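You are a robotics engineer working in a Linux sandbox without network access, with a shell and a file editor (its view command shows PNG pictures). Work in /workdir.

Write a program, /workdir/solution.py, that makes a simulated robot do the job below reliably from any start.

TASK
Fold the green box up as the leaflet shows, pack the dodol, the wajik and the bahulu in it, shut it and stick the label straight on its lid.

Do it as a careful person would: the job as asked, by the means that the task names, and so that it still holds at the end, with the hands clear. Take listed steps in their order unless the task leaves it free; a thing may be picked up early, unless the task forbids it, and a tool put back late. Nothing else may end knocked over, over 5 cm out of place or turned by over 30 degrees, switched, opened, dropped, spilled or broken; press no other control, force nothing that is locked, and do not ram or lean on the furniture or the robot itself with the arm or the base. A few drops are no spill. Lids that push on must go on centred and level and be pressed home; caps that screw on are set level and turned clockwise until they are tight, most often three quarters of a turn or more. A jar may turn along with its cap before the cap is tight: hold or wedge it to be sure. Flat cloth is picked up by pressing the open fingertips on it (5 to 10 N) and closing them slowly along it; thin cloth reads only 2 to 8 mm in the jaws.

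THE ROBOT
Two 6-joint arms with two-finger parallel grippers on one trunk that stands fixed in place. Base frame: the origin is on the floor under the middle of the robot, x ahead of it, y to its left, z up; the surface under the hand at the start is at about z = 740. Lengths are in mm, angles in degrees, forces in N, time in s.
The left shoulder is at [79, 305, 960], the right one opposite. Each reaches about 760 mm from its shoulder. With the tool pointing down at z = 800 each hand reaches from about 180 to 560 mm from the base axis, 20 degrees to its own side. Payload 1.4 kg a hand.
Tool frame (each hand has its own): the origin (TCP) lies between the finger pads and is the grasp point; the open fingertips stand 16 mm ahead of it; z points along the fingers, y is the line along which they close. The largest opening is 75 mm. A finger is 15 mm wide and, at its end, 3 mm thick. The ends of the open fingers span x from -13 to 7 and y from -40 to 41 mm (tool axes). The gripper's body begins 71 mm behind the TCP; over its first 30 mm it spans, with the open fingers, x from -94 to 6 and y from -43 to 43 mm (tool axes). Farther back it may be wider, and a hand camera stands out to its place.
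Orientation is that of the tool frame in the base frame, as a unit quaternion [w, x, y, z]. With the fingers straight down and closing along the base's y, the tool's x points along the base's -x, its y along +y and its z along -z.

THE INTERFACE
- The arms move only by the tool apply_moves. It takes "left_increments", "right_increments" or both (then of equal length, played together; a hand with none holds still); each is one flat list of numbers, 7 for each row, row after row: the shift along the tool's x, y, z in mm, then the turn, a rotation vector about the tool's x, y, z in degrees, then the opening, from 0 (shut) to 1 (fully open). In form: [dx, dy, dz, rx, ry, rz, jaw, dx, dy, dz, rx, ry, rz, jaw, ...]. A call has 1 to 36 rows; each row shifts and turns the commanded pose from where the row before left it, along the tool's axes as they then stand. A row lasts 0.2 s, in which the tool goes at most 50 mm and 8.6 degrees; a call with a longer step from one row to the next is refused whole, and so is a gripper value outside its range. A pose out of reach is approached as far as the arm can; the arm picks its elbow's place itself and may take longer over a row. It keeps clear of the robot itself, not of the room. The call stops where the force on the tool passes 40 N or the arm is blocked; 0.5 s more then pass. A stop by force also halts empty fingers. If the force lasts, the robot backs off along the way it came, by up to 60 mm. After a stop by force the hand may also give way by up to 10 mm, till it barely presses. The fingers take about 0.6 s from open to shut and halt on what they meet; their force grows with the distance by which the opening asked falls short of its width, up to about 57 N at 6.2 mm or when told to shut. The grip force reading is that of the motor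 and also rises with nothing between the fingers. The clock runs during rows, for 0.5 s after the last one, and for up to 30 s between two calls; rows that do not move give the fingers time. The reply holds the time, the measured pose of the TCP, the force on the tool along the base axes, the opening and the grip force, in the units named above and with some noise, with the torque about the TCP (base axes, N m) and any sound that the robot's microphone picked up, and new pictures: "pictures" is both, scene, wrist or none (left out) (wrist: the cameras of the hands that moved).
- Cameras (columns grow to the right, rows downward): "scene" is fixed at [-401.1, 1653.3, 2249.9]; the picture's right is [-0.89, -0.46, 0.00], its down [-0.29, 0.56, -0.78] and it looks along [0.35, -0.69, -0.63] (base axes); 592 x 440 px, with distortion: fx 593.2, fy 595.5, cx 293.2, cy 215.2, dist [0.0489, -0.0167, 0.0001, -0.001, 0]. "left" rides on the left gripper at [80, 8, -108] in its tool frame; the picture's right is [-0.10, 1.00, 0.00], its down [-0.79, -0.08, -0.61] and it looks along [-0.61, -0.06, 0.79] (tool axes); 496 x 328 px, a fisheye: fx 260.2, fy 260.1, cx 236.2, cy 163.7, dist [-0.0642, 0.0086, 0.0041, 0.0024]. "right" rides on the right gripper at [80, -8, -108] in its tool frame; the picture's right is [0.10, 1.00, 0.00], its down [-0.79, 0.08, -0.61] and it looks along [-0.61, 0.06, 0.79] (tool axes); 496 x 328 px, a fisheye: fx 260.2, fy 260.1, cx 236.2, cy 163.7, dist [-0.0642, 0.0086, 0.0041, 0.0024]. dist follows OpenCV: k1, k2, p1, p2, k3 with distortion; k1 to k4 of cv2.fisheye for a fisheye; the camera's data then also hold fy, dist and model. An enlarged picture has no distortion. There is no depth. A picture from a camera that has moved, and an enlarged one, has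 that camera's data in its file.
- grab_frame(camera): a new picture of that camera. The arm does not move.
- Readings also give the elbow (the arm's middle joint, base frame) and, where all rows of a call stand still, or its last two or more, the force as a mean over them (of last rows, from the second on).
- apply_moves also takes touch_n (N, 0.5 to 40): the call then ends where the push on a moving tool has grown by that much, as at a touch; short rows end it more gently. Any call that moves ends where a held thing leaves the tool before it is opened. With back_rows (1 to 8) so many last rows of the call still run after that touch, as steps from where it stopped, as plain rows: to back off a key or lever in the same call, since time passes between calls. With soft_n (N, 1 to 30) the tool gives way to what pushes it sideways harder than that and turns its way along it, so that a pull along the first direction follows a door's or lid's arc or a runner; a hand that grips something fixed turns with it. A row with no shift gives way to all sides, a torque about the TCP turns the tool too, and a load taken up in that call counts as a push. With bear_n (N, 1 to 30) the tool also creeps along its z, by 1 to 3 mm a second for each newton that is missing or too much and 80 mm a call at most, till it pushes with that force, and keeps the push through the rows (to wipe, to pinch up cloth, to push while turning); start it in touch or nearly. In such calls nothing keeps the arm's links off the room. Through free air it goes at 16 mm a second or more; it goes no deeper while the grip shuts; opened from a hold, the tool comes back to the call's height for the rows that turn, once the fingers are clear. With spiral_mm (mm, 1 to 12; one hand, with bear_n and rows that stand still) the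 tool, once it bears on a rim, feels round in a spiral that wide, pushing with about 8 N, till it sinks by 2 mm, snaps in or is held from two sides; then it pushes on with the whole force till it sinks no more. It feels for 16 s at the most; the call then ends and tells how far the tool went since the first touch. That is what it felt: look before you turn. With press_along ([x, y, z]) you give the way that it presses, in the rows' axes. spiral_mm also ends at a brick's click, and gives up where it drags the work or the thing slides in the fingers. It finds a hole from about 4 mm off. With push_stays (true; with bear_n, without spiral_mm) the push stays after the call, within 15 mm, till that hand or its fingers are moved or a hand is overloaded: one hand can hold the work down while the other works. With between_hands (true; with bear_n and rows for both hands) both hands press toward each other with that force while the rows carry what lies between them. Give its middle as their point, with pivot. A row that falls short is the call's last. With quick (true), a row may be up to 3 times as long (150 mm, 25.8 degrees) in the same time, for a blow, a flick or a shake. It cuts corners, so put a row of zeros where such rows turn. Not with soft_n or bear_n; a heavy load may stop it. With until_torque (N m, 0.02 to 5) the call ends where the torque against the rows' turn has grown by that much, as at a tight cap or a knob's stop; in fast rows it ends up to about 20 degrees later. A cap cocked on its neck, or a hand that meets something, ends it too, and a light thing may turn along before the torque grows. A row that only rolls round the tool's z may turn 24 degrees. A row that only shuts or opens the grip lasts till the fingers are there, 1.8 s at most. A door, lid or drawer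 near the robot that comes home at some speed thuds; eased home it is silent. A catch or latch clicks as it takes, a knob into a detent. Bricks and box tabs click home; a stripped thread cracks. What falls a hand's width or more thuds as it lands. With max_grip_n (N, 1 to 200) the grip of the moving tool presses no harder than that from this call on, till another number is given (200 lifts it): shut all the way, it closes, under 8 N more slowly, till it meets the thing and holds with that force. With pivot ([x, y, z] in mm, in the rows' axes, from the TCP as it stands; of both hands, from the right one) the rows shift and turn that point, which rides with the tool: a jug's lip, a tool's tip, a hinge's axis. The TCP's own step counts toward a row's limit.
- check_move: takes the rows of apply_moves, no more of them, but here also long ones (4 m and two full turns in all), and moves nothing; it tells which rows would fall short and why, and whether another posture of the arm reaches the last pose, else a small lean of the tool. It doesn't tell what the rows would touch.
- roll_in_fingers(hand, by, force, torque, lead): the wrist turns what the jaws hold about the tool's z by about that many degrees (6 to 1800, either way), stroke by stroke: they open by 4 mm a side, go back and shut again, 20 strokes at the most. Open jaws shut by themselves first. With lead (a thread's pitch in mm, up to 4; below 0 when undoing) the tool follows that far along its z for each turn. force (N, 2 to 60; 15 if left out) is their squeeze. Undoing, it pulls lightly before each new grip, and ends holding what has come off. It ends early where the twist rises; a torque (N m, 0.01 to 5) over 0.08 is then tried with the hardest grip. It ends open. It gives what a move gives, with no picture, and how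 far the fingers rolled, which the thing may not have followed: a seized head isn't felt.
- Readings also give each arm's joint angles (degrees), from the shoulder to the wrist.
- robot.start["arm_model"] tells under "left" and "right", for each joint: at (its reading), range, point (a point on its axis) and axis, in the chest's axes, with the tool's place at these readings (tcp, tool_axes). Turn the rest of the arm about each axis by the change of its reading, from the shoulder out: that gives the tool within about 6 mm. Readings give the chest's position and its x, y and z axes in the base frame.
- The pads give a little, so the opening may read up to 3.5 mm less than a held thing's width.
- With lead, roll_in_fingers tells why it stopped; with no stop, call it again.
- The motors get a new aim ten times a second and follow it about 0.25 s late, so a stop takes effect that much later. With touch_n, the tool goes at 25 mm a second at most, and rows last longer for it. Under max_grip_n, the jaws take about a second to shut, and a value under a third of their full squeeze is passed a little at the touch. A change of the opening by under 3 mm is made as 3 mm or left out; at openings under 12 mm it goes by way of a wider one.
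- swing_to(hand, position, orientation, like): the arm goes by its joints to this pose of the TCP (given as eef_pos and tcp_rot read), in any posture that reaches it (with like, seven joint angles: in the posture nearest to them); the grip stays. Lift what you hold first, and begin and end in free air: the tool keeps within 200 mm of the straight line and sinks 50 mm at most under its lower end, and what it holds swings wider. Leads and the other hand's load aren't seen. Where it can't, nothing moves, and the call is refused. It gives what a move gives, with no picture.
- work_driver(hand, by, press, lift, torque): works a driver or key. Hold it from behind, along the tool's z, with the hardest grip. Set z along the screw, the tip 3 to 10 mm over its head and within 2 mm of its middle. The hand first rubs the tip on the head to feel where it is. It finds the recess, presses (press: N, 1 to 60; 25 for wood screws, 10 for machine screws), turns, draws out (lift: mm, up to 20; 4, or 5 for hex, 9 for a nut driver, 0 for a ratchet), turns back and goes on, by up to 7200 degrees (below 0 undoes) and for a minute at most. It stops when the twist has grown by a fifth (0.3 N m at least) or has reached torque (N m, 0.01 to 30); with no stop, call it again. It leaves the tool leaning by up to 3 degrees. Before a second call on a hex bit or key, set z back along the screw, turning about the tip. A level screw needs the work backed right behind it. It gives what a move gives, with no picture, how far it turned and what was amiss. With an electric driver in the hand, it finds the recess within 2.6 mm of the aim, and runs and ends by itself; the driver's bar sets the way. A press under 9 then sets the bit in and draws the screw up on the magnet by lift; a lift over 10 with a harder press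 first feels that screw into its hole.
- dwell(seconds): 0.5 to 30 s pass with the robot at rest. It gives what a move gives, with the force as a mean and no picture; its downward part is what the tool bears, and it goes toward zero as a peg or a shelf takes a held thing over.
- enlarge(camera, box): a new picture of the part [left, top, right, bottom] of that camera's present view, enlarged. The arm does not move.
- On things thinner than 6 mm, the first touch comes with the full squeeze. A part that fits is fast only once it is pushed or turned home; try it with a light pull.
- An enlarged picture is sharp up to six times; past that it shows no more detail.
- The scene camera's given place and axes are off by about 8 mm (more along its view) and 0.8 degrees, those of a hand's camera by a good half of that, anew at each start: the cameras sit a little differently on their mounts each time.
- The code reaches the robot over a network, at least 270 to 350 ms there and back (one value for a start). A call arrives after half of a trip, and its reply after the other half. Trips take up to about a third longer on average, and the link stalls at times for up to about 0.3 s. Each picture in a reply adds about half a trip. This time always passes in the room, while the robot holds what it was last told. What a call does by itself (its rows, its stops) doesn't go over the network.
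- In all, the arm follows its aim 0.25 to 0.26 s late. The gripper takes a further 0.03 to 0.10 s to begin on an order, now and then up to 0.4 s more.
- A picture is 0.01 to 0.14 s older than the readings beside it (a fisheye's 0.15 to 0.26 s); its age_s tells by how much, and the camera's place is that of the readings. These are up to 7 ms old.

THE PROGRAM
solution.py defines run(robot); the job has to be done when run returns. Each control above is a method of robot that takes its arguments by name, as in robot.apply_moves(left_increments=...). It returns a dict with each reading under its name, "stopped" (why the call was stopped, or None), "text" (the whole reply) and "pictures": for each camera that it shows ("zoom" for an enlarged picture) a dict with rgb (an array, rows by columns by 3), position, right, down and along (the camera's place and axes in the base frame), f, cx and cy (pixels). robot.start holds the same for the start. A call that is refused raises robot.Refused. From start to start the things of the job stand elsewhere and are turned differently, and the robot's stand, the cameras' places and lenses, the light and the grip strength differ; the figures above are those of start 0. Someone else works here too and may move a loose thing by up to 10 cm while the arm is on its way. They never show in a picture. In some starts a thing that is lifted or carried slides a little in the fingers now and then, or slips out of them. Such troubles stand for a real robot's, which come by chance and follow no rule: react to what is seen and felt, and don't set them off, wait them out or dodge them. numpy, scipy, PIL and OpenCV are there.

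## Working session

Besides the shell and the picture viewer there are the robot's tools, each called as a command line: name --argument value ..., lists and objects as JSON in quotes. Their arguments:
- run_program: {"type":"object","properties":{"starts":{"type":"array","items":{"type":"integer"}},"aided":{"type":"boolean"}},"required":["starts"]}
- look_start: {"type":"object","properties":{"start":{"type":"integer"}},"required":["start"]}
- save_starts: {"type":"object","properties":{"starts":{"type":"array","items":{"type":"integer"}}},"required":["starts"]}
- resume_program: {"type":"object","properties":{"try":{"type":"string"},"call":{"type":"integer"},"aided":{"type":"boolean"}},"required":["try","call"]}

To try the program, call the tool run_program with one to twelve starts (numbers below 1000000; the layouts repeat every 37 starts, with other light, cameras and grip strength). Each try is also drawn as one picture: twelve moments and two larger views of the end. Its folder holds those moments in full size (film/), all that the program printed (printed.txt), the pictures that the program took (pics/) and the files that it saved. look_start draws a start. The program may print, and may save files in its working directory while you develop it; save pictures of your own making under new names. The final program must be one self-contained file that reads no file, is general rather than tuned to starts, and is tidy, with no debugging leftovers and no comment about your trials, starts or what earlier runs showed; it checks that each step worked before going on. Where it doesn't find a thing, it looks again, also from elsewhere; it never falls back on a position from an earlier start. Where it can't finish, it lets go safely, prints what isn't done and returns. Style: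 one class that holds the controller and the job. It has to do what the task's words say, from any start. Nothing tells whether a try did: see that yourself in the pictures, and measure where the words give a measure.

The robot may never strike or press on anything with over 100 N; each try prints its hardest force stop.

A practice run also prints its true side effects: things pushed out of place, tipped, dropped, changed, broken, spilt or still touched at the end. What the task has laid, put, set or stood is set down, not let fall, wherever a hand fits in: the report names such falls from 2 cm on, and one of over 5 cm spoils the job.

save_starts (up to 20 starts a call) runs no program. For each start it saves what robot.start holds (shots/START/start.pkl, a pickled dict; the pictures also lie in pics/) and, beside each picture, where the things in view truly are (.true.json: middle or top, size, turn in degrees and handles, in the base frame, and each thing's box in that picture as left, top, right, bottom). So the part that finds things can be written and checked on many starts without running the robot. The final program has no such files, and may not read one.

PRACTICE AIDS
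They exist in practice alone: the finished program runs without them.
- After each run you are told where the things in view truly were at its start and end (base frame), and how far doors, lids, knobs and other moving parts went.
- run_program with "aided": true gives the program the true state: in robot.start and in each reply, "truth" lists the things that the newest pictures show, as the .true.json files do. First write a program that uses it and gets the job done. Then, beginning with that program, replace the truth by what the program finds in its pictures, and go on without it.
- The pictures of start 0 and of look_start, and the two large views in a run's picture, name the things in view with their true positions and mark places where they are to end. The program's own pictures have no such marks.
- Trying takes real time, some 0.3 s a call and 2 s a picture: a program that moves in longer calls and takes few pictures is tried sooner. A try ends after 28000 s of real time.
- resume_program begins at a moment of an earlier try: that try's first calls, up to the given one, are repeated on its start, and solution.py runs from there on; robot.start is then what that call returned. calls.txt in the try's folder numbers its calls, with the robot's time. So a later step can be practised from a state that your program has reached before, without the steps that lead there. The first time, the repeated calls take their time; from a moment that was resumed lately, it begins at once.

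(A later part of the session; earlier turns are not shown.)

```bash
cd /workdir; python3 blk.py runs/025_start23 '.' '(r|l)(ow|wt|iw)' | head -70; ls runs/025_start23
```

```text
=== lever right inner by right t=84 cost -22 along [-0 1 -9] box [365 52 -86]
[43] near t=91 | r tip[197 6 9] err[-0 -0 -0] F[-0 0 1] w74 B368,42,741,-87,0
[46] press t=96 | r tip[196 7 2] err[1 0 1] F[2 -1 23] w68 B368,41,742,-87,0
[47] lift t=104 | r tip[186 6 26] err[-2 0 2] F[1 -0 20] w61 B368,42,742,-87,0 riw=47 rwt=2.5
[48] leave t=107 | r tip[196 7 65] err[-0 1 -0] F[-1 0 -0] w74 B366,43,742,-88,0 riw=19.3
look right [49] [363 52 -87] NEW 0.2s
=== fold right inner from 70 to 115 by right t=107 cost -24 along [-3 5 -8] box [363 52 -87]
STOPPED stopped in row 5 (right hand): the force on the tool passed its limit at 40 N (the readings are from after the stop);
look right [57] [361 54 -87] NEW 0.3s
=== fold right inner from 70 to 105 by right t=118 cost -24 along [-3 5 -8] box [361 54 -87]
STOPPED stopped in row 10 (right hand): the held thing left the tool;
[61] pinch t=126 | r tip[189 6 41] err[4 0 -0] F[1 -1 2] w7 B369,57,742,-88,0 riw=43 rwt=6.8
look right [65] [367 76 -88] NEW 0.3s
=== fold right inner from 60 to 95 by right t=131 cost -23 along [-4 5 -7] box [367 76 -88]
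STOPPED stopped in row 10 (right hand): the held thing left the tool;
[69] pinch t=138 | r tip[186 7 38] err[-0 1 1] F[0 0 1] w2 B370,70,742,-89,0 riw=49 rwt=9.0
[70] over t=140 | r tip[161 7 44] err[-0 -0 0] F[0 -2 5] w2 B372,71,742,-90,0 riw=87 rwt=7.5
[71] back t=142 | r tip[188 7 37] err[1 0 -0] F[0 -0 5] w2 B370,70,742,-89,0 riw=59.9
[72] leave t=144 | r tip[214 8 86] err[-0 0 0] F[-0 -0 0 ] w34 B370,71,742,-89,0 riw=43 rwt=1.4
look right [73] [368 80 -88] NEW 0.2s
=== raise right by right t=144 cost -70 along [-0 0 -10] box [368 80 -88]
[78] pinch t=162 | r tip[168 -2 24] err[0 -1 -7] F[0 0 -0] w2 | l tip[-136 -22 2] err[-1 -4 -0] F[0 -1 18 ] w44 B370,71,742,-90,0 riw=74 row=6 rwt=7.8
[80] over t=166 | r tip[92 -3 83] err[0 -0 -9] F[3 -2 0] w2 | l tip[-136 -22 2] err[-1 -4 -0] F[1 -0 17] w44 B369,70,742,-90,0 riw=9 row=93 rwt=-2.9
[85] leave t=176 | r tip[136 -4 132] err[0 -1 -1] F[0 -0 -1] w34 | l tip[-135 -22 2] err[-0 -4 -0] F[0 -1 18] w44 B369,70,742,-90,0 riw=32 row=51.9
look right [88] [363 77 -88] NEW ro=51(52)~2 0.3s
INSPECT True {'right inner': (45, 32)}
look right [89] [363 78 -88] NEW 0.2s
=== roll right by right t=178 cost -80 along [-4 0 -9] box [363 78 -88]
[94] over t=192 | r tip[88 1 53 ] err[-2 0 0] F[-0 -0 2] w66 | l tip[-134 14 1] err[0 -3 -1] F[2 -0 16] w44 B369,70,742,-90,0 riw=80 row=99 rwt=10.4
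[96] down t=196 | r tip[89 3 27] err[-1 2 10] F[0 1 5] w12 | l tip[-134 14 1] err[0 -3 -1] F[0 -0 17] w44 B369,70,741,-90,0 riw=154 row=100 rwt=14.8
[98] squeeze t=198 | r tip[97 2 23] err[3 1 7] F[-1 2 9] w5 | l tip[-134 14 1] err[0 -3 -1] F[1 0 16] w44 B369,70,741,-90,0 riw=154 row=90 rwt=25.5
[100] leave t=201 | r tip[97 1 87] err[3 0 -2] F[0 -0 -0] w30 | l tip[-134 14 1] err[0 -3 -1] F[1 -0 16] w44 B369,70,742,-90,0 riw=90 row=57 rwt=10.5
look right [104] [361 79 -88] NEW ro=102(57)~0 0.8s
=== roll right by right t=210 cost -80 along [-4 0 -9] box [363 79 -89 ]
[112] over t=222 | r tip[97 -1 45] err[6 -3 -9 ] F[-0 1 0 ] w66 | l tip[-114 12 2] err[0 -5 -0] F[-0 1 15] w44 B369,70,741,-90,0 riw=110 row=70 rwt=12.7
[114] down t=226 | r tip[94 1 22] err[3 -1 3] F[0 -0 2] w14 | l tip[-114 12 2] err[0 -5 -0] F[-1 -1 18 ] w44 B369,70,741,-90,0 riw=152 row=91 rwt=17.0
[116] squeeze t=229 | r tip[98 1 21] err[4 -0 3] F[-0 0 8 ] w5 | l tip[-114 12 2] err[0 -5 -0] F[-0 -0 17] w44 B369,70,741,-90,0 riw=154 row=91 rwt=25.9
[118] leave t=231 | r tip[96 2 89] err[2 0 -3] F[-0 1 -0] w30 | l tip[-114 12 2] err[0 -5 -0] F[-0 -0 18] w44 B369,70,742,-90,0 riw=92 row=57 rwt=11.6
look right [123] [364 80 -89] NEW ro=55(57)~0 0.3s
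=== roll right by right t=237 cost -80 along [-4 0 -9] box [364 80 -89]
[128] over t=250 | r tip[98 -3 44] err[ 7 -3 -10] F[0 -0 -0] w65 | l tip[-113 -22 2] err[1 -4 -0] F[-1 -0 16] w70 B369,70,741,-90,0 riw=111 row=67 rwt=13.6
[130] down t=254 | r tip[95 -1 21] err[3 -1 2] F[-0 -0 1] w13 | l tip[-113 -22 2] err[1 -4 -0] F[-0 -0 18] w70 B369,70,741,-90,0 riw=151 row=90 rwt=17.8
[132] squeeze t=256 | r tip[99 -0 21] err[4 -1 3] F[-0 -0 7] w5 | l tip[-113 -22 2] err[1 -4 -0] F[-0 -0 17] w70 B369,70,741,-90,0 riw=154 row=91 rwt=25.6
[134] leave t=259 | r tip[97 0 89] err[2 0 -2] F[0 -0 0] w30 | l tip[-113 -22 2] err[1 -4 -0] F[0 0 18] w70 B369,70,741,-90,0 riw=92 row=57 rwt=11.9
look right [138] [363 80 -89] NEW ro=57(57)~1 0.3s
=== roll right by right t=263 cost -80 along [-4 0 -9] box [363 80 -89]
[143] over t=274 | r tip[97 -1 44] err[6 -2 -9] F[0 -0 -0] w66 | l tip[-114 -24 2] err[0 -6 -0] F[-0 0 18 ] w44 B369,70,742,-90,0 riw=110 row=67 rwt=13.6
[145] down t=278 | r tip[95 0 20] err[3 -0 2] F[0 -0 2] w13 | l tip[-114 -24 2] err[0 -6 -0] F[-0 -1 18] w44 B369,70,741,-90,0 riw=152 row=90 rwt=17.8
[147] squeeze t=280 | r tip[99 0 20] err[3 -0 3] F[0 -0 6] w5 | l tip[-114 -24 2] err[0 -6 -0] F[-1 -0 17] w44 B369,70,741,-90,0 riw=154 row=91 rwt=25.5
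[149] leave t=283 | r tip[96 1 89] err[1 0 -2] F[-1 1 0] w30 | l tip[-114 -24 2] err[0 -6 -0] F[-0 -0 17] w44 B369,70,742,-90,0 riw=93 row=57 rwt=11.9
look right [154] [363 78 -89 ] NEW ro=55(57)~1 0.2s
=== roll right by right t=290 cost -80 along [-4 0 -9] box [363 78 -89 ]
[159] over t=303 | r tip[98 -4 43] err[ 7 -4 -10] F[-0 -0 -1] w66 | l tip[-115 11 2] err[-0 -6 -0] F[-2 -1 19] w44 B369,70,741,-90,0 riw=112 row=65 rwt=13.9
[161] down t=307 | r tip[96 -0 19] err[4 -1 0] F[-0 -0 2] w13 | l tip[-114 11 2] err[0 -6 -0] F[-1 -0 19] w44 B369,70,741,-90,0 riw=153 row=87 rwt=18.3
[163] squeeze t=310 | r tip[98 -0 18] err[3 -1 1] F[0 -0 5] w5 | l tip[-114 11 2] err[0 -6 -0] F[-1 -1 18] w44 B369,70,741,-90,0 riw=154 row=91 rwt=25.9
[165] leave t=313 | r tip[98 0 88] err[3 -0 -3] F[0 -0 -1] w30 | l tip[-114 11 2] err[0 -6 -0] F[-1 -0 19 ] w44 B369,70,742,-90,0 riw=94 row=57 rwt=12.1
look right [170] [365 79 -89] NEW ro=54(57)~1 0.2s
=== roll right by right t=320 cost -80 along [-4 0 -9] box [365 79 -89]
[175] over t=332 | r tip[98 -4 45] err[7 -5 -8] F[0 -0 0 ] w65 | l tip[-135 -23 2] err[-0 -5 -0] F[-2 -1 19] w44 B369,70,741,-90,0 riw=111 row=65 rwt=14.3
[177] down t=336 | r tip[94 -0 20] err[2 -1 1] F[1 -0 2 ] w14 | l tip[-135 -23 2] err[-0 -5 -0] F[-1 0 19] w44 B369,70,741,-90,0 riw=151 row=90 rwt=18.0
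[179] squeeze t=338 | r tip[98 -0 19] err[3 -0 2] F[-1 0 7] w5 | l tip[-135 -23 2] err[-0 -5 -0] F[-2 -0 17] w44 B369,70,741,-90,0 riw=154 row=91 rwt=25.9
[181] leave t=341 | r tip[99 0 88] err[3 -0 -3] F[-0 0 -0] w30 | l tip[-135 -23 2] err[-0 -5 -0] F[-1 -1 20 ] w44 B369,70,742,-90,0 riw=94 row=57 rwt=12.2
look right [185] [363 79 -89] NEW ro=56(57)~1 0.3s
=== roll right by right t=345 cost -80 along [-4 0 -9] box [363 79 -89]
[190] over t=361 | r tip[98 -3 43] err[ 7 -4 -10] F[1 0 -1] w66 | l tip[-134 -24 2] err[0 -6 -0] F[-1 -1 19] w44 B369,70,741,-90,0 riw=112 row=66 rwt=14.0
[192] down t=365 | r tip[96 -0 19 ] err[4 -1 0] F[0 0 1] w12 | l tip[-135 -23 2] err[-0 -5 -0] F[-0 -1 20] w44 B369,70,741,-90,0 riw=153 row=91 rwt=18.3
[194] squeeze t=368 | r tip[98 -0 15] err[3 -2 -1] F[0 -1 5] w5 | l tip[-135 -23 2] err[-0 -5 -0] F[-0 -0 18] w44 B369,70,741,-90,0 riw=153 row=91 rwt=26.1
[196] leave t=370 | r tip[97 0 88] err[2 -0 -3] F[0 -0 0] w30 | l tip[-135 -23 2] err[-0 -5 -0] F[-0 -2 19] w44 B369,70,742,-90,0 riw=94 row=57 rwt=12.3
look right [201] [364 78 -89] NEW ro=55(57)~0 0.2s
END Over()
calls.txt
ck0_call40.pkl
ck10_call138.pkl
ck11_call154.pkl
ck12_call170.pkl
ck13_call185.pkl
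ck14_call201.pkl
ck1_call40.pkl
ck2_call49.pkl
ck3_call57.pkl
ck4_call65.pkl
ck5_call73.pkl
ck6_call73.pkl
ck7_call89.pkl
ck8_call107.pkl
ck9_call123.pkl
film
film.png
log.pkl
out.txt
pics
printed.txt
solution.py
z0079.png
z0081.png
z0086.png
z0095.png
z0097.png
z0099.png
z0101.png
z0113.png
z0115.png
z0117.png
z0119.png
z0129.png
z0131.png
z0133.png
z0135.png
z0144.png
z0146.png
z0148.png
z0150.png
z0160.png
z0162.png
z0164.png
z0166.png
z0176.png
z0178.png
z0180.png
z0182.png
z0191.png
z0193.png
z0195.png
z0197.png
```

```bash
cd /workdir; sed -n '50,70p' runs/025_start23/calls.txt | cut -c1-260; grep -n "STOPPED" runs/025_start*/out.txt | cut -c1-220; python3 mont.py v/a.png 4 1 runs/025_start23/z0081.png runs/025_start23/z0095.png runs/025_start23/z0097.png runs/025_start23/z0099.png runs/025_start23/z0101.png runs/025_start23/z0113.png runs/025_start23/z0115.png runs/025_start23/z0117.png; ls runs/025_start9/pics | tail -30 | tr '\n' ' '
```

```text
50 109.6 s apply_moves
51 109.9 s grab_frame
52 111.8 s apply_moves
53 113.2 s apply_moves
54 114.6 s apply_moves
55 116.4 s apply_moves
56 118.5 s apply_moves
57 118.8 s grab_frame
58 120.9 s apply_moves
59 121.2 s grab_frame
60 124.0 s apply_moves
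61 126.6 s apply_moves
62 128.0 s apply_moves
63 129.3 s apply_moves
64 131.2 s apply_moves
65 131.4 s grab_frame
66 133.2 s apply_moves
67 133.5 s grab_frame
68 136.2 s apply_moves
69 138.4 s apply_moves
70 140.4 s apply_moves
runs/025_start23/out.txt:38:   STOPPED stopped in row 5 (right hand): the force on the tool passed its limit at 40 N (the readings are from after the stop); the commanded pose is now the measured one
runs/025_start23/out.txt:44:   STOPPED stopped in row 10 (right hand): the held thing left the tool; the commanded pose is now the measured one
runs/025_start23/out.txt:51:   STOPPED stopped in row 10 (right hand): the held thing left the tool; the commanded pose is now the measured one
076_right.json 076_right.png 078_right.json 078_right.png 081_right.json 081_right.png 083_right.json 083_right.png 085_right.json 085_right.png 088_right.json 088_right.png 090_right.json 090_right.png 092_right.json 092_right.png 095_right.json 095_right.png 097_right.json 097_right.png 099_right.json 099_right.png 102_right.json 102_right.png 104_right.json 104_right.png 106_right.json 106_right.png 109_right.json 109_right.png 
```

View /workdir/v/a.png

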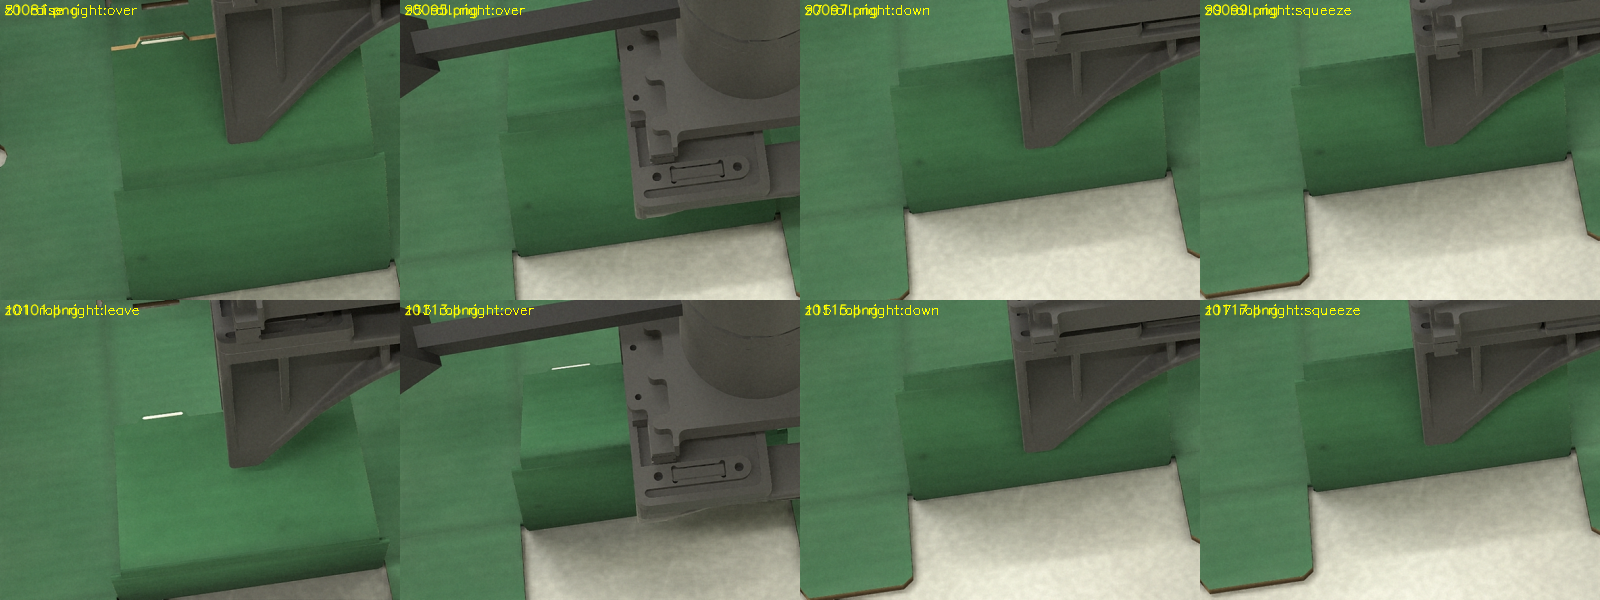

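```bash
cd /workdir; cat mk.sh; cat > ex/res.py <<'EOF'
def resumed(robot, path):
    state, start, truth, n = pickle.load(open(path, 'rb'))
    p = Dev.__new__(Dev); p.__dict__.update(state); p.robot = Spy(robot); p.robot.start, p.robot.n = start, n; p.robot.truth = {**truth, **p.robot.truth}
    return p
EOF
cat > ex/x5.py <<'EOF'
def ridge_holder(p, job, body):
    side = job.step.title.split()[1]
    st = p.roll_step(side, 48); st.slabs = [p.slabs(st.after)]; st.spots = [(-SIDE[side] * 95, y, 70) for y in (-42, -32, -22, 22, 32, 42)]; st.hold = 30
    hs = p.variants(p.holders(st), OTHER[job.hand], p.box, 0, 400)
    hs = [h for h in hs if p.apart(h.body, body).min() > 3]
    return hs[0] if hs else None
def probe(p):
    for k in range(30):
        step = p.roll_step('right', 48); step.variety = 30; job = p.arrange(step, p.box)
        rh = job and ridge_holder(p, job, job.body[-3])
        if rh: break
    say('found', k, rh.step.goals[rh.index, 1][:3, 2:].T, job.step.goals[job.index, -3][:3, 2:].T)
    p.begin(job); p.hold(job); p.play(job, 'over', max_grip_n=200); p.play(job, 'down'); p.play(job, 'squeeze'); p.end(job)
    h, o = job.hand, rh.hand
    p.move({h: to(force=0 * Z, jaw=20, rows=3)}); p.shoot(h); p.state('open 20', h)
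    p.move({h: to(jaw=10, rows=3)}); p.shoot(h); p.state('jaw 10', h)
    job.holder = rh; job.step.hold = 3; p.hold(job)
    for f in (5, 10, 15, 20, 26, 32):
        p.move({o: to(force=-f * Z, rows=4)}); p.shoot(h); p.state(f'press {f}', h, o); say('     ', p.reply['text'][-10:] * 0)
        if f in (5, 20, 32): zoom(p, p.where(o)[:3, 3], f'press {f}')
    p.move({h: to(jaw=0, rows=4)}, max_grip_n=6); p.shoot(h); p.state('grip', h, o)
    p.move({h: to(jaw=30, rows=3)}, max_grip_n=200); p.shoot(h); p.state('open', h, o)
    p.end(job); p.shoot(h); p.state('up', h, o); zoom(p, p.where(h)[:3, 3], 'end')
def run(robot):
    p = resumed(robot, '/workdir/runs/025_start23/ck7_call89.pkl')
    try: probe(p)
    except Exception: say(traceback.format_exc())
EOF
cat dry.py | head -50; cat sim/tr.py | head -40
```

```text
#!/bin/bash
# mk.sh [experiment]: builds solution.py
cd /workdir
if [ -z "$1" ]; then cat src/*.py > solution.py; elif [ $1 = x2 ]; then cat src/[0-8]*.py ex/dev.py ex/x2.py > solution.py; else cat src/[0-8]*.py ex/dev.py ex/x2.py ex/$1.py > solution.py; fi
python3 -m pyflakes solution.py 2>/dev/null; python3 -c "import ast;ast.parse(open('solution.py').read())"
import glob, pickle, sys, time, os, json, re, traceback
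os.environ['OPENBLAS_NUM_THREADS']='1'
exec(''.join(open(f).read() for f in sorted(glob.glob('/workdir/src/[0-8]*.py'))))
np.set_printoptions(precision=0, suppress=True, linewidth=200)
EDGE={9:144,22:224,21:189,8:193,19:223}
class Dry(Packer):
    """Kinematics only."""
    def send(s, orders, **o): s.clock += .2*max(map(len,orders.values()))+.9
    def wait(s, t): s.clock += t
    def joints(s, h): return s.arms[h].q if hasattr(s.arms[h],'q') else Packer.joints(s,h)
    def width(s, h): return 46 if s.arms[h].load else max(s.arms[h].jaw, 2)
    def settle(s,*a,**k): s.clock += 1.5
    def adjust(s): pass
    def shoot(s, h): s.clock += .6; return SimpleNamespace(hand=h,q=s.arms[h].q,found={k:v[1] for k,v in s.things.items()})
    def look(s,*a,**k): return None
    def slipped(s,*a): return 0*Z
    def seek(s, name): s.clock += 5; return
    def label_on_lid(s, m): return shift(m) if s.log[-1].startswith('lay') else None
    def begin(s, job):
        t=job.step.title
        s.log.append('>%d,%d,%d'%tuple(np.r_[job.way[-1,:2,3],heading(job.way[-1])]) if hasattr(job,'way') else re.sub(r' from.*','',t).replace('left ','l').replace('right ','r').replace('lever ','L').replace('fold ','F').replace('push ','P').replace(' the ','').replace(' ','').replace('wing','w').replace('inner','i').replace('front','f').replace('back','b').replace('ear','e').replace('tuck','t'))
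        Packer.begin(s, job); s.ok=True
    def recover(s, e): s.log.append('!'+'_'.join(str(e).split()[-3:])); s.ok=False; Packer.recover(s,e)
    def inspect(s, h, after, disturbed=()):
        s.clock += 3
        if s.ok:
            s.angles.update(after)
            if any('outer' in k and v>85 for k,v in after.items()): s.angles.update({k:90 for k in s.angles if 'ear' in k and k.split()[0] in list(after)[0]},front=88,back=88)
            if len(s.log)>1 and s.log[-1]=='makeroom':
                for k,v in s.packed.items(): s.packed[k]=planar(np.sign(v[0,3])*54,3,0,3)
            if 'ear' not in s.log[-1] and s.log[-1][0] in '>F': s.box_places.append(s.box_places[-1]+s.random.normal(0,1,3)*(6,6,2))
        s.ok=False
def load(n, seed=0):
    st=pickle.load(open(f'/workdir/shots/{n}/start.pkl','rb')); p=Dry(SimpleNamespace(start=st)); p.log=[]; p.clock=95; p.ok=False; p.random=np.random.default_rng(seed)
    T={t['name']:t for f in glob.glob(f'/workdir/shots/{n}/pics/*.true.json') for t in json.load(open(f))['things']}
    p.box_places=[np.r_[T['green box']['centre'][:2],T['green box']['yaw']]]
    for i,k in enumerate(SWEETS): t=T.get(k,dict(centre=[300+110*i,480],yaw=40*i)); p.note(k,planar(*t['centre'][:2],t['yaw']))
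    t=T.get('label',dict(centre=[400,-380],yaw=-90)); L=planar(*t['centre'][:2],t['yaw']); p.note('label',L@shift(0,0,75)); p.note('feeder',L@shift(0,44,0))
    floor=carry(p.box,np.c_[p.panels['floor'].outline,np.zeros(4)])[:,0].min()
    p.table_edge=EDGE.get(n,min(floor-25,260,min(v[1][0,3] for v in p.things.values())-60))
    p.obstacles['leaflet']=(planar(max(p.table_edge+460,carry(p.box,p.edges.points)[:,0].max()),0,0)@pose(spin(Y,20)),np.array([0,-600,0]),np.array([200,600,300]))
    p.get_bearings=lambda:None; p.T=T
    return p
def print(*a, **k): p.log.append(' '.join(map(str,a))) if 'again' not in a[0] else 0
if __name__=='__main__':
  for n in eval(sys.argv[1]):
    p=load(n%37,n); t=time.time(); b=p.box_places[0]
    try: p.work()
    except Exception: p.log.append(traceback.format_exc()[-400:])
    sys.stdout.write(f"{n} {b} edge {p.table_edge:.0f} | {len(p.log)} steps {sum(x[0]=='>' for x in p.log)} slides {p.clock:.0f}s cpu {time.time()-t:.0f} | {' '.join(p.log)}\n"); sys.stdout.flush()
"""Harness for single-step trials: from tr import *; p, r = fresh(start, angles, place)"""
import sys, os, time, pickle, traceback
os.environ['OPENBLAS_NUM_THREADS'] = '1'; sys.path.insert(0, '/workdir/sim'); import sim
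from sim import *
d = '/workdir/sim/out/run_start9_' + os.environ.get('TAG', 't'); os.makedirs(d, exist_ok=True); os.chdir(d); open('prog.py', 'w').write(open('/workdir/solution.py').read()); sys.path.insert(0, d)
import prog
pre = dict(inner=45, top=8); pre2 = dict(pre, wing=88, tuck=82); pre3 = dict(pre2, front=83); pre4 = dict(pre3, back=82, lid=-62); pre6 = dict(pre4, front_ear=80, back_ear=80)
pre7 = dict(pre6, outer=90, top=90, inner=90, front=88, back=88, front_ear=90, back_ear=90)
def fresh(n, angles, place, seed=0, clear=True):
    state, r, calls = pickle.load(open(f'/workdir/sim/out/run_start{n}/ck0.pkl', 'rb')); p = prog.Dev(r)
    p.__dict__.update({a: b for a, b in state.items() if a not in ('robot', 'panels', 'edges', 'hand', 'fingers', 'radii', 'rim')}); p.robot.n = calls; p.random = np.random.default_rng(seed)
    r.film = True; r.log = prog.OUT
    for name, v in angles.items():
        name = name.replace('_', ' ')
        for m in [name] if name in p.angles else ['left ' + name, 'right ' + name]: p.angles[m] = v; i = r.cn.index(m); r.d.qpos[r.ca[i]] = np.radians(v); r.rest[i] = v; p.unsure[m] = 3.
    for h in HANDS: p.park(h)
    def setb(body, P): a = r.m.jnt_qposadr[r.m.body(body).jntadr[0]]; r.d.qpos[a:a + 3] = P[:3, 3] / 1e3; r.d.qpos[a + 3:a + 7] = Rotation.from_matrix(P[:3, :3]).as_quat()[[3, 0, 1, 2]]
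    r.setb = setb if False else None
    P = planar(*place, 740.05); setb('floor', inv(p.offset) @ P)
    if clear:
        for i, k in enumerate(prog.SWEETS): setb(k, planar(300 + 100 * i, 800, 0, 749.1)); p.note(k, None)
    r.d.qvel[:] = 0; mj.mj_forward(r.m, r.d); r.idle(1); p.box_places.append(np.array(place, float)); p.touched = True; p.adjust(); p.wait(.5); p.inspect('left', {})
    return p, r
def do(p, step, move=False):
    job = p.arrange(step, p.box)
    if not job: return None
    b0 = prog.true_place(p); ok = 'ok'
    try: job.step.run(job)
    except prog.Snag as e: ok = str(e)[:30]; p.recover(e)
    p.wait(.5); return job, ok, prog.true_place(p) - b0
def keep(r): pickle.dump(r.frames, open('frames.pkl', 'wb'))
def resume(n, k, tag=''):
    state, r, calls = pickle.load(open(f'/workdir/sim/out/run_start{n}{tag}/ck{k}.pkl', 'rb')); p = prog.Dev(r)
    p.__dict__.update({a: b for a, b in state.items() if a not in ('robot', 'panels', 'edges', 'hand', 'fingers', 'radii', 'rim')}); p.robot.n = calls; r.film = True; r.log = prog.OUT
    return p, r
def show(views, name='/workdir/v/f.png', cols=3):
    ims = [np.uint8(v.rgb * (0.6 + 0.4 * v.free[..., None])) for v in views if v is not None]
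    while len(ims) % cols: ims.append(ims[0] * 0)
    cv2.imwrite(name, np.vstack([np.hstack(ims[i:i + cols]) for i in range(0, len(ims), cols)])[..., ::-1])
```

```bash
cd /workdir; cat > mk.sh <<'EOF'
#!/bin/bash
# mk.sh [experiment]: builds solution.py
cd /workdir
if [ -z "$1" ]; then cat src/*.py > solution.py; elif [ $1 = x2 ]; then cat src/[0-8]*.py ex/dev.py ex/x2.py ex/res.py > solution.py; else cat src/[0-8]*.py ex/dev.py ex/x2.py ex/res.py ex/$1.py > solution.py; fi
python3 -m pyflakes solution.py 2>/dev/null; python3 -c "import ast;ast.parse(open('solution.py').read())"
EOF
cat > smoke.py <<'EOF'
"""smoke.py ckfile : runs solution.py against an ideal fake robot (exceptions only)"""
import sys, os, pickle, numpy as np
from scipy.spatial.transform import Rotation as R
state, start, truth, n = pickle.load(open(sys.argv[1], 'rb')); N = sys.argv[1].split('start')[1].split('/')[0]
os.makedirs(f'/workdir/sim/out/smoke_start{N}', exist_ok=True); os.chdir(f'/workdir/sim/out/smoke_start{N}')
class Fake:
    Refused = RuntimeError
    def __init__(s): s.r = dict(state['reply']); s.r['pictures'] = {**start['pictures'], 'zoom': start['pictures']['scene']}; s.start = s.r; s.r['stopped'] = None
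    def apply_moves(s, **k):
        s.r = dict(s.r)
        for h in ('left', 'right'):
            rows = np.reshape(k.get(h + '_increments', []), (-1, 7)); w, x, y, z = s.r[h + '_tcp_rot']; q = R.from_quat([x, y, z, w]); p = np.array(s.r[h + '_eef_pos'])
            for row in rows:
                assert 0 <= row[6] <= 1; p = p + q.apply(row[:3]); q = q * R.from_rotvec(row[3:6], degrees=True); s.r[h + '_grip_width'] = max(2, row[6] * 75)
            s.r[h + '_eef_pos'] = p; s.r[h + '_tcp_rot'] = q.as_quat()[[3, 0, 1, 2]]
        s.r['t'] += 1; return s.r
    def __getattr__(s, k): return lambda **kw: s.r
G = {}; exec(open('/workdir/solution.py').read(), G); G['run'](Fake()); print(open('out.txt').read()[-int(sys.argv[2]) if len(sys.argv) > 2 else -1500:])
EOF
./mk.sh x5 && time python3 smoke.py runs/025_start23/ck7_call89.pkl 2500 | cut -c1-200
```

```text
Traceback (most recent call last):
  File "<string>", line 2387, in run
  File "<string>", line 2373, in probe
AttributeError: 'NoneType' object has no attribute 'step'


real	0m52.765s
user	0m49.501s
sys	0m2.508s
```

```bash
cd /workdir; python3 - <<'EOF'
s=open('ex/x5.py').read()
a=s.index('def ridge_holder'); b=s.index('def probe')
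s=s[:a]+'''def ridge_holder(p, job, body):
    side = job.step.title.split()[1]
    turns, tilts = uprights((28, 42, 55)); k, y = choices(range(len(turns)), (-42, -30, 30, 42))
    goals = pose(turns[k], np.c_[-SIDE[side] * 96 + 0 * y, y, 72 + 0 * y]); ang = job.step.after
    st = p.step('press', None, tilts[k] / 3, [n for n in p.panels if side in n], above=[to(shift(0, 0, 35) @ goals, jaw=0, angles=ang)], on=[to(goals, force=-30 * Z)])
    hs = p.variants(st, OTHER[job.hand], p.box, 0, 400)
    hs = [h for h in hs if p.apart(h.body, body).min() > 0]
    return hs[0] if hs else None
'''+s[b:]
open('ex/x5.py','w').write(s)
EOF
./mk.sh x5 && time python3 smoke.py runs/025_start23/ck7_call89.pkl 2500 | cut -c1-200
```

```text
Traceback (most recent call last):
  File "<string>", line 2389, in run
  File "<string>", line 2375, in probe
AttributeError: 'NoneType' object has no attribute 'step'


real	0m49.124s
user	0m46.485s
sys	0m2.098s
```

```bash
cd /workdir; cat > t6.py <<'EOF'
import os,sys; os.chdir('/workdir/sim/out/smoke_start23')
exec(open('/workdir/solution.py').read())
class F: Refused=RuntimeError; start={}
p=resumed(F(),'/workdir/runs/025_start23/ck7_call89.pkl')
P=__import__('builtins').print
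step = p.roll_step('right', 48); 
for h in HANDS:
    js=p.variants(step,h,p.box,0,60); P(h,len(js), (step.gaps[h]>0).sum())
    side='right'
    turns, tilts = uprights((28, 42, 55)); k, y = choices(range(len(turns)), (-42, -30, 30, 42))
    goals = pose(turns[k], np.c_[-SIDE[side] * 96 + 0 * y, y, 72 + 0 * y]); ang = step.after
    st = p.step('press', None, tilts[k] / 3, [n for n in p.panels if side in n], above=[to(shift(0, 0, 35) @ goals, jaw=0, angles=ang)], on=[to(goals, force=-30 * Z)])
    hs = p.variants(st, OTHER[h], p.box, 0, 400); P(' holders',len(hs),(st.gaps[OTHER[h]]>0).sum())
    if js and hs:
        A=np.array([[p.apart(x.body[1], j.body[-3]) for x in hs] for j in js]); P(np.sort(A.max(1))[::-1][:20]); i,j=np.unravel_index(A.argmax(),A.shape); P(step.goals[js[i].index,-3][:3], st.goals[hs[j].index,1][:3])
EOF
python3 t6.py
```

```text
left 0 96
 holders 203 800
right 38 96
 holders 154 800
[19.7 19.7 18.6 18.6 13.5 13.5 13.3 13.3 12.6 12.6 12.2 12.2  7.3  7.3  6.   6.   5.   5.   2.   2. ]
[[ 0.  -1.   0.  95. ]
 [-1.   0.  -0.2  5.8]
 [ 0.2  0.  -1.  17.8]] [[  0.4  -0.4   0.8  96. ]
 [ -0.7  -0.7  -0.  -42. ]
 [  0.6  -0.6  -0.6  72. ]]
```

```bash
cd /workdir; python3 - <<'EOF'
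s=open('ex/x5.py').read()
a=s.index('def ridge_holder'); b=s.index("    say('found'")
s=s[:a]+'''def probe(p):
    step = p.roll_step('right', 48); js = p.variants(step, 'right', p.box, 0, 60)
    turns, tilts = uprights((28, 42, 55)); k, y = choices(range(len(turns)), (-42, -30, 30, 42))
    goals = pose(turns[k], np.c_[96 + 0 * y, y, 72 + 0 * y]); ang = step.after
    st = p.step('press', None, tilts[k] / 3, [n for n in p.panels if 'right' in n], above=[to(shift(0, 0, 15) @ goals, jaw=0, angles=ang)], on=[to(goals, force=-30 * Z)])
    hs = p.variants(st, 'left', p.box, 0, 400)
    A = np.array([[p.apart(x.body, j.body[-3]).min() for x in hs] for j in js]); i, j = np.unravel_index(A.argmax(), A.shape); rh = hs[j]; k = A.max()
    step.gaps['right'][np.arange(len(step.goals)) != js[i].index] = -1; job = p.arrange(step, p.box)
'''+s[b:]
s=s.replace("job.holder = rh; job.step.hold = 3; p.hold(job)","job.holder = rh; p.angles.update(ang); above, goal = p.box @ st.goals[rh.index]; p.travel(o, shift(0, 0, 10) @ goal @ shift(0, 0, -40), 0); p.move({o: [shift(0, 0, 7) @ goal]}); p.settle(o); p.move({o: to(goal, force=-2 * Z, rows=3)})")
open('ex/x5.py','w').write(s)
EOF
./mk.sh x5 && time python3 smoke.py runs/025_start23/ck7_call89.pkl 2500 | cut -c1-200
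```

```text
found -5.562166730981765 [[ 0.6 -0.6 -0.6]
 [96.  42.  72. ]] [[  0.    0.4  -0.9]
 [ 95.  -18.2  19.1]]
=== roll right by right t=178.8 cost -70 along [-3.9  4.1 -8.3] box [363.7  78.1 -88.9] 
  look right [92] NONE 0.3s
[95] over t=183.8 | r tip[103.6 -25.3  33.1] err[ 11.5  -7.  -22.6] F[-0.1 -0.7  0.2] w66.0 | l tip[-148.9  -44.5  -26.2] err[-13.9 -26.5 -29.2] F[-0.3 -0.4  0. ] w45.0 B369,70,742,-90,0 lbe=1.4 lfe=1
[97] down t=184.8 | r tip[103.1 -23.9   1.6] err[ 11.1  -5.6 -18.9] F[-0.1 -0.7  0.2] w14.0 | l tip[-148.3  -44.3  -26.2] err[-13.3 -26.3 -29.2] F[-0.3 -0.4  0. ] w45.0 B369,70,742,-90,0 lbe=1.4 lfe=1
[99] squeeze t=185.8 | r tip[112.5 -32.8  -6. ] err[ 17.5 -14.6 -25.1] F[-0.1 -0.7  0.2] w2 | l tip[-148.3  -44.3  -26.2] err[-13.3 -26.3 -29.2] F[-0.3 -0.4  0. ] w45.0 B369,70,742,-90,0 lbe=1.4 lfe=1
[103] open 20 t=187.8 | r tip[104.  -22.6   4.2] err[  9.   -4.4 -14.9] F[-0.1 -0.7  0.2] w20.0 B369,70,742,-90,0 lbe=1.4 lfe=1.4 riw=32.1 row=51.9
[105] jaw 10 t=188.8 | r tip[104.  -22.6   4.2] err[  9.   -4.4 -14.9] F[-0.1 -0.7  0.2] w10.0 B369,70,742,-90,0 lbe=1.4 lfe=1.4 riw=32.1 row=51.9
Traceback (most recent call last):
  File "<string>", line 2384, in run
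  File "<string>", line 2375, in probe
  File "<string>", line 614, in travel
Snag: the left hand has no free way


real	0m2.795s
user	0m2.795s
sys	0m0.200s
```

```bash
cd /workdir; fs=""; for s in 9 22 8 19 25; do l=($(ls runs/025_start$s/pics/*.png | tail -24)); fs="$fs ${l[0]} ${l[1]} ${l[10]}"; done; python3 mont.py v/a.png 3 1 $fs; grep -h "edge\|thing" runs/025_start{21,58,23}/out.txt | head -20
```

```text
edge 189.4475322848807 offset [8.5 0.1] -0.5857452213925718 t 95.5
   thing wajik far 416 at [314.6 406.7] 58 off [-3.7 -1.2] 0.5
   thing dodol far 475 at [532.3 225.6] 3 off [ 1.3 -4. ] 0.7
   thing bahulu far 320 at [444.3 227.8] 92 off [-1.2  0.5] -0.5
   thing feeder far 343 at [ 533.3 -350.3] 7 off [4.4 2.7] 89.6
   thing label far 300 at [ 487.4 -356.9] -84 off [ 5.  -0.2] -1.0
   thing feeder far 324 at [ 534.6 -350.2] 7 off [4.5 4.1] 89.8
   thing label far 300 at [ 489.3 -359.1] -82 off [314.5 -83.1] -5.8
   thing wajik far 400 at [309.2 409.1] 59 off [-2.8 -7.1] 1.2
   thing bahulu far 266 at [443.9 232.2] 93 off [-5.6  0.3] 0.5
   thing dodol far 300 at [534.2 228.2] 3 off [-0.6 -6.5] 0.7
   thing feeder far 324 at [ 534.6 -350.2] 7 off [4.5 4.1] 89.8
   thing label far 300 at [ 489.3 -359.1] -82 off [314.5 -83.1] -5.8
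   thing bahulu far 266 at [443.9 232.2] 93 off [-5.6  0.3] 0.5
   thing wajik far 365 at [309.  406.8] 58 off [-0.7 -6. ] 0.8
   thing feeder far 324 at [ 534.6 -350.2] 7 off [4.5 4.1] 89.8
   thing label far 300 at [ 489.3 -359.1] -82 off [314.5 -83.1] -5.8
   thing wajik far 365 at [309.  406.8] 58 off [-0.7 -6. ] 0.8
   thing bahulu far 227 at [443.7 226.7] 92 off [-0.1 -0.1] -0.8
   thing dodol far 300 at [526.8 167.2] 2 off [0.4 0.6] 0.1
```

View /workdir/v/a.png

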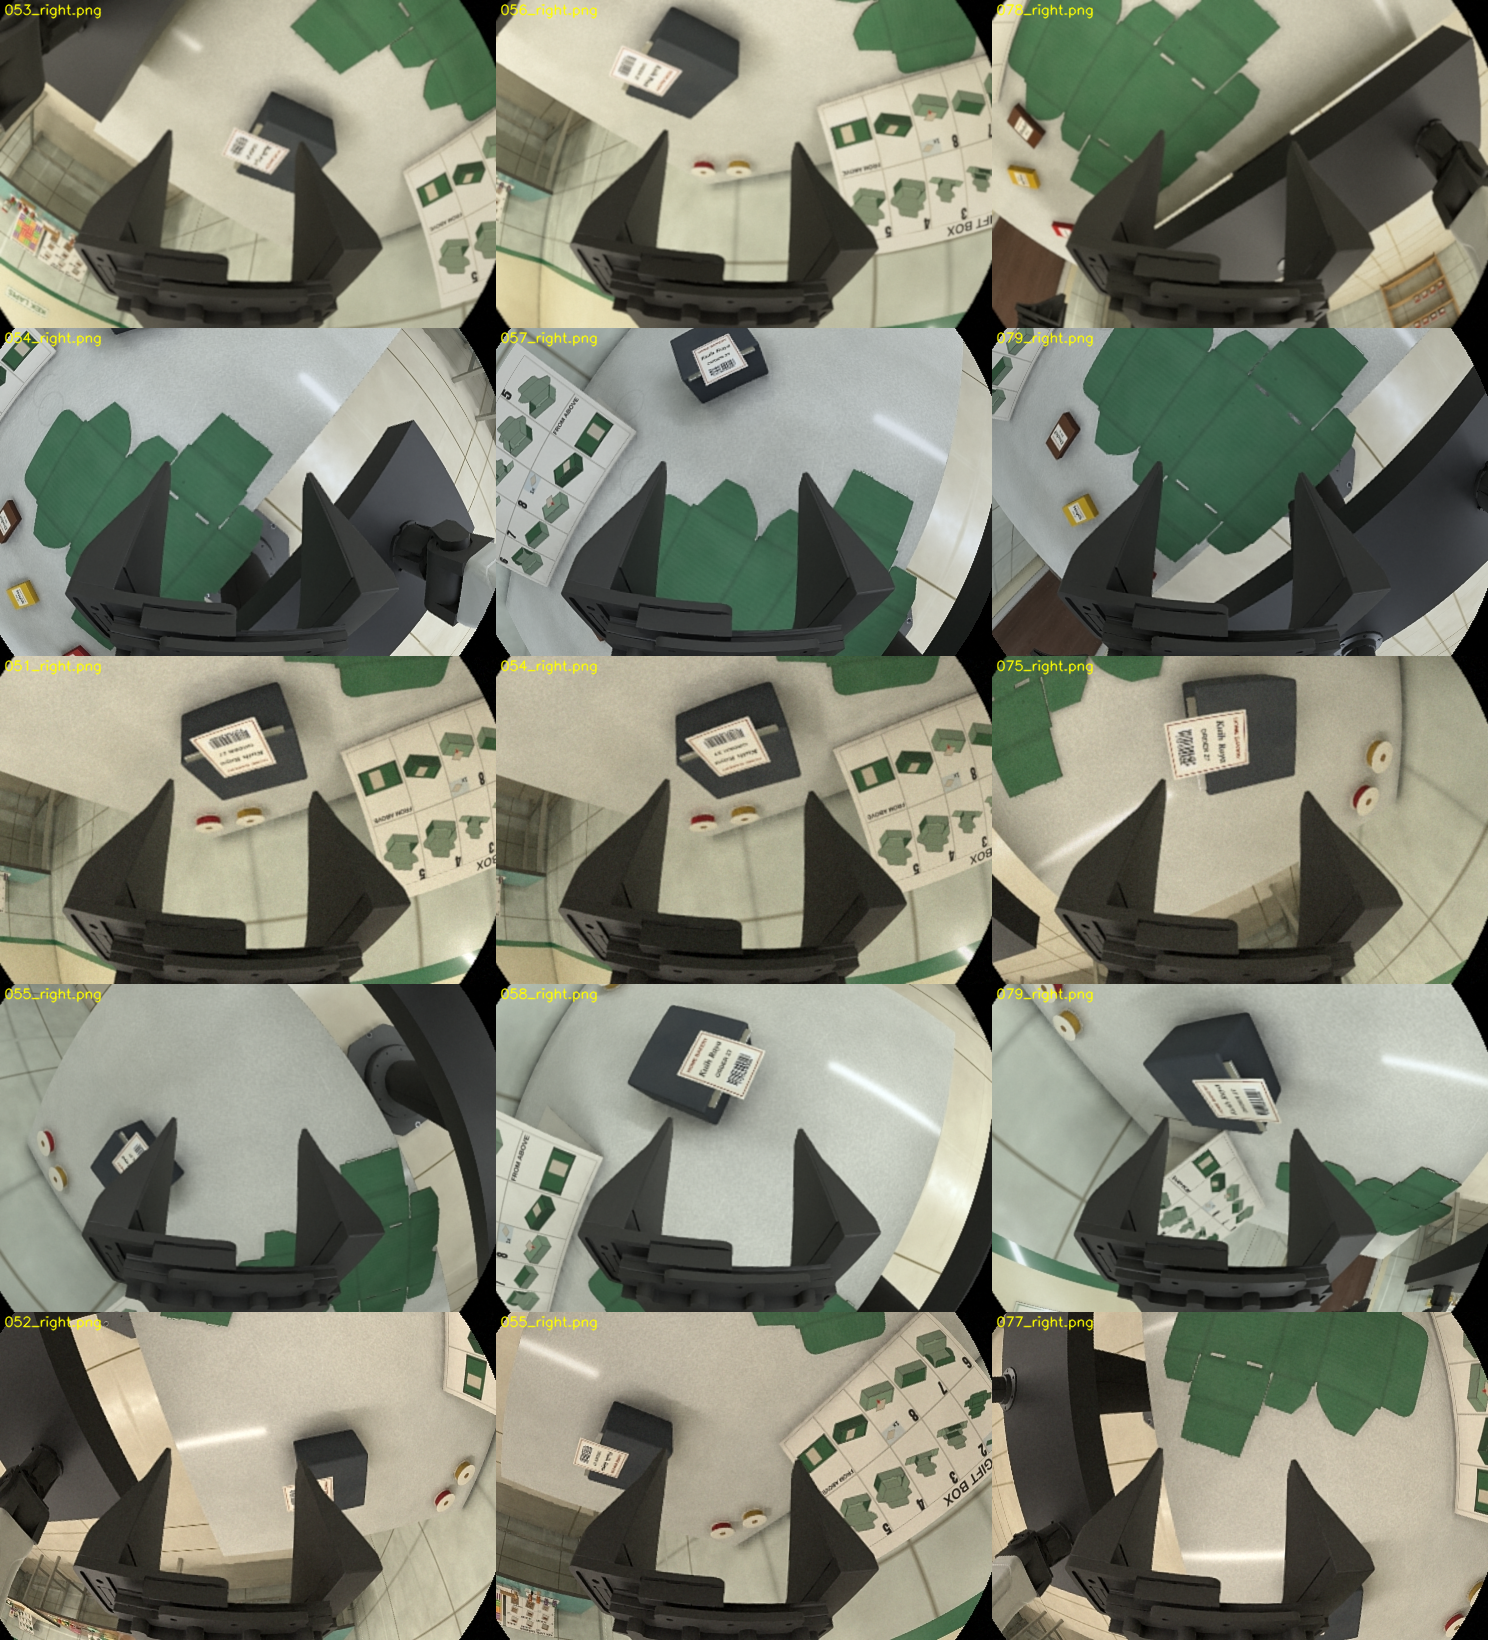

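```bash
cd /workdir; cat > vw.py <<'EOF'
"""helpers for offline work on logged views"""
import pickle,glob,re,sys,time,json,os
exec(''.join(open(f).read() for f in sorted(glob.glob('/workdir/src/[0-8]*.py'))))
np.set_printoptions(precision=1,suppress=True,linewidth=200)
TN=lambda n:'green box '+{'front':'front wall','back':'back wall','tuck':'tuck flap'}.get(n,n.replace('inner','inner wall').replace('outer','outer wall').replace('top','wall top').replace('wing','lid wing'))
def load(run):
    L=pickle.load(open(run+'/log.pkl','rb')); p=Packer(SimpleNamespace(start=L['start'])); V=L['views']; p.final=L['learnt']
    for h in HANDS:
        p.arms[h].learnt=L['learnt'][h]
        c=np.vstack([v['camera']['rgb'][::6,::6].reshape(-1,3) for v in V[:20] if v['h']==h]).astype(float); p.arms[h].white=np.median(c[c.min(1)>np.percentile(c.min(1),60)],0)
    v=V[min(19,len(V)-1)]; p.box_places=list(v['box']); t=v['truth']['green box']; p.offset=p.box@inv(planar(*t['centre'][:2],t['yaw'])); p.T={}
    for w in V[::-1]: p.T.update(w['truth'])
    p.reply=v['reply']; p.table_edge=150
    return p,V
def setup(p,v,final=None):
    for h in HANDS: p.arms[h].learnt=(final or v['learnt'])[h]
    p.reply=v['reply']; view=p.prepare(v['h'],v['camera']); view.q=v['q']
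    p.angles=dict(v['angles']); p.unsure=dict(v['unsure']); p.box_places=list(v['box']); return view
def pic(p,f,jaw=75):
    """a view from a saved picture; the other arm is taken as parked"""
    h=re.search('(left|right).png',f)[1]; c=json.load(open(f[:-3]+'json')); c=c.get('camera',c) if isinstance(c.get('camera'),dict) else c
    c={**p.robot.start['pictures'][h],**{k:c[k] for k in ('position','right','down','along')},'rgb':cv2.imread(f)[...,::-1].copy()}
    p.reply=dict(p.reply)
    for k,T in ((h,camera_pose(c)@inv(p.arms[h].mount)),(OTHER[h],pose(aimed(-Z,(-1,-.3*SIDE[OTHER[h]],0)),(260,420*SIDE[OTHER[h]],930)))):
        T=T@shift(0,0,-TIP); p.reply[k+'_eef_pos']=T[:3,3]; p.reply[k+'_tcp_rot']=Rotation.from_matrix(T[:3,:3]).as_quat()[[3,0,1,2]]; p.reply[k+'_grip_width']=jaw
    v=p.prepare(h,c); v.file=f; return v
def truth_pose(p,name,z=TABLE): t=p.T[name]; return p.offset@planar(*t['centre'][:2],t['yaw'],z)
def rectify(p,view,P,half=100,k=2):
    g=np.stack(np.meshgrid(np.arange(-half,half,1/k),np.arange(half,-half,-1/k),[0]),-1)[:,:,0]; px=project(view.camera,carry(inv(p.eye(view))@P,g)).astype(np.float32)
    return cv2.remap(view.camera['rgb'],px[...,0],px[...,1],cv2.INTER_CUBIC)
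def true_angles(p,v): return {n:v['truth'].get(TN(n),{}).get('now',0.) for n in list(p.panels)[1:]}
def draw(p,view,eye,angles,k=2):
    im=cv2.resize(view.camera['rgb'],None,fx=k,fy=k,interpolation=cv2.INTER_CUBIC)
    if eye is not None:
        e=p.find_edges(view,eye,angles,2); px=project(view.camera,carry(inv(eye),e.points))
        for u,s,o in zip(px,e.strength,e.off): cv2.circle(im,tuple(((u+.5)*k).astype(int)),1,(255,255,0) if s>.14 and abs(o)<1.3 else (255,0,0),-1)
    return im
def save(name,ims,cols):
    ims=ims+[0*ims[0]]*(-len(ims)%cols); cv2.imwrite(f'/workdir/v/{name}.png',np.vstack([np.hstack(ims[i:i+cols]) for i in range(0,len(ims),cols)])[...,::-1])
EOF
cat > t6.py <<'EOF'
from vw import *
ims=[]
for s,fs in ((9,(56,)),(8,(51,75)),(19,(58,79)),(25,(55,)),(22,(57,)),(21,())):
    p,V=load(f'runs/025_start{s}')
    print(s,{k:p.T[k] for k in p.T if 'label' in k})
    for n in fs:
        v=pic(p,f'runs/025_start{s}/pics/{n:03d}_right.png'); P=truth_pose(p,'label',815); im=rectify(p,v,P@shift(0,30,0)); print(carry(inv(P),p.eye(v)[:3,3]))
        for x in range(-100,100,20): im[::4,(x+100)*2]=(255,0,0) if x==0 else (0,200,255); im[(x+110)*2,::4]=(255,0,0) if x==20 else (0,200,255)
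        ims.append(im)
save('a',ims,4)
EOF
python3 t6.py | cut -c1-420
```

```text
9 {'label': {'name': 'label', 'centre': [361.0, -349.0, 815.0], 'size': [60.0, 80.0, 0.0], 'yaw': -69.0, 'tilt': 0, 'foot_top_z': [815.0, 816.0]}, 'label feeder': {'name': 'label feeder', 'centre': [401.0, -333.0, 777.0], 'size': [120.0, 118.0, 75.0], 'yaw': -69.0, 'tilt': 0, 'foot_top_z': [740.0, 815.0]}}
[-239.5  -35.9  215.7]
8 {'label': {'name': 'label', 'centre': [525.0, -305.0, 815.0], 'size': [60.0, 80.0, 0.0], 'yaw': -103.0, 'tilt': 0, 'foot_top_z': [815.0, 816.0]}, 'label feeder': {'name': 'label feeder', 'centre': [567.0, -315.0, 777.0], 'size': [120.0, 118.0, 75.0], 'yaw': -103.0, 'tilt': 0, 'foot_top_z': [740.0, 815.0]}}
[ -52.5 -200.   147.5]
[-79.4 -55.3 238.1]
19 {'label': {'name': 'label', 'centre': [550.0, -291.0, 815.0], 'size': [60.0, 80.0, 0.0], 'yaw': -87.0, 'tilt': 0, 'foot_top_z': [815.0, 816.0]}, 'label feeder': {'name': 'label feeder', 'centre': [593.0, -289.0, 777.0], 'size': [120.0, 118.0, 75.0], 'yaw': -87.0, 'tilt': 0, 'foot_top_z': [740.0, 815.0]}}
[-82.9 -91.6 255.2]
[ 169.1 -138.8  140.1]
25 {'label': {'name': 'label', 'centre': [441.0, -482.0, 815.0], 'size': [60.0, 80.0, 0.0], 'yaw': -86.0, 'tilt': 0, 'foot_top_z': [815.0, 816.0]}, 'label feeder': {'name': 'label feeder', 'centre': [484.0, -479.0, 777.0], 'size': [120.0, 118.0, 75.0], 'yaw': -86.0, 'tilt': 0, 'foot_top_z': [740.0, 815.0]}}
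[-295.3  -34.   273.8]
22 {'label': {'name': 'label', 'centre': [579.0, -324.0, 815.0], 'size': [60.0, 80.0, 0.0], 'yaw': -128.0, 'tilt': 0, 'foot_top_z': [815.0, 816.0]}, 'label feeder': {'name': 'label feeder', 'centre': [614.0, -351.0, 777.0], 'size': [120.0, 118.0, 75.0], 'yaw': -128.0, 'tilt': 0, 'foot_top_z': [740.0, 815.0]}}
[  15.9 -269.2  253.9]
21 {'label': {'name': 'label', 'centre': [482.0, -347.0, 815.0], 'size': [60.0, 80.0, 0.0], 'yaw': -82.0, 'tilt': 0, 'foot_top_z': [815.0, 816.0]}, 'label feeder': {'name': 'label feeder', 'centre': [525.0, -341.0, 777.0], 'size': [120.0, 118.0, 75.0], 'yaw': -82.0, 'tilt': 0, 'foot_top_z': [740.0, 815.0]}}
```

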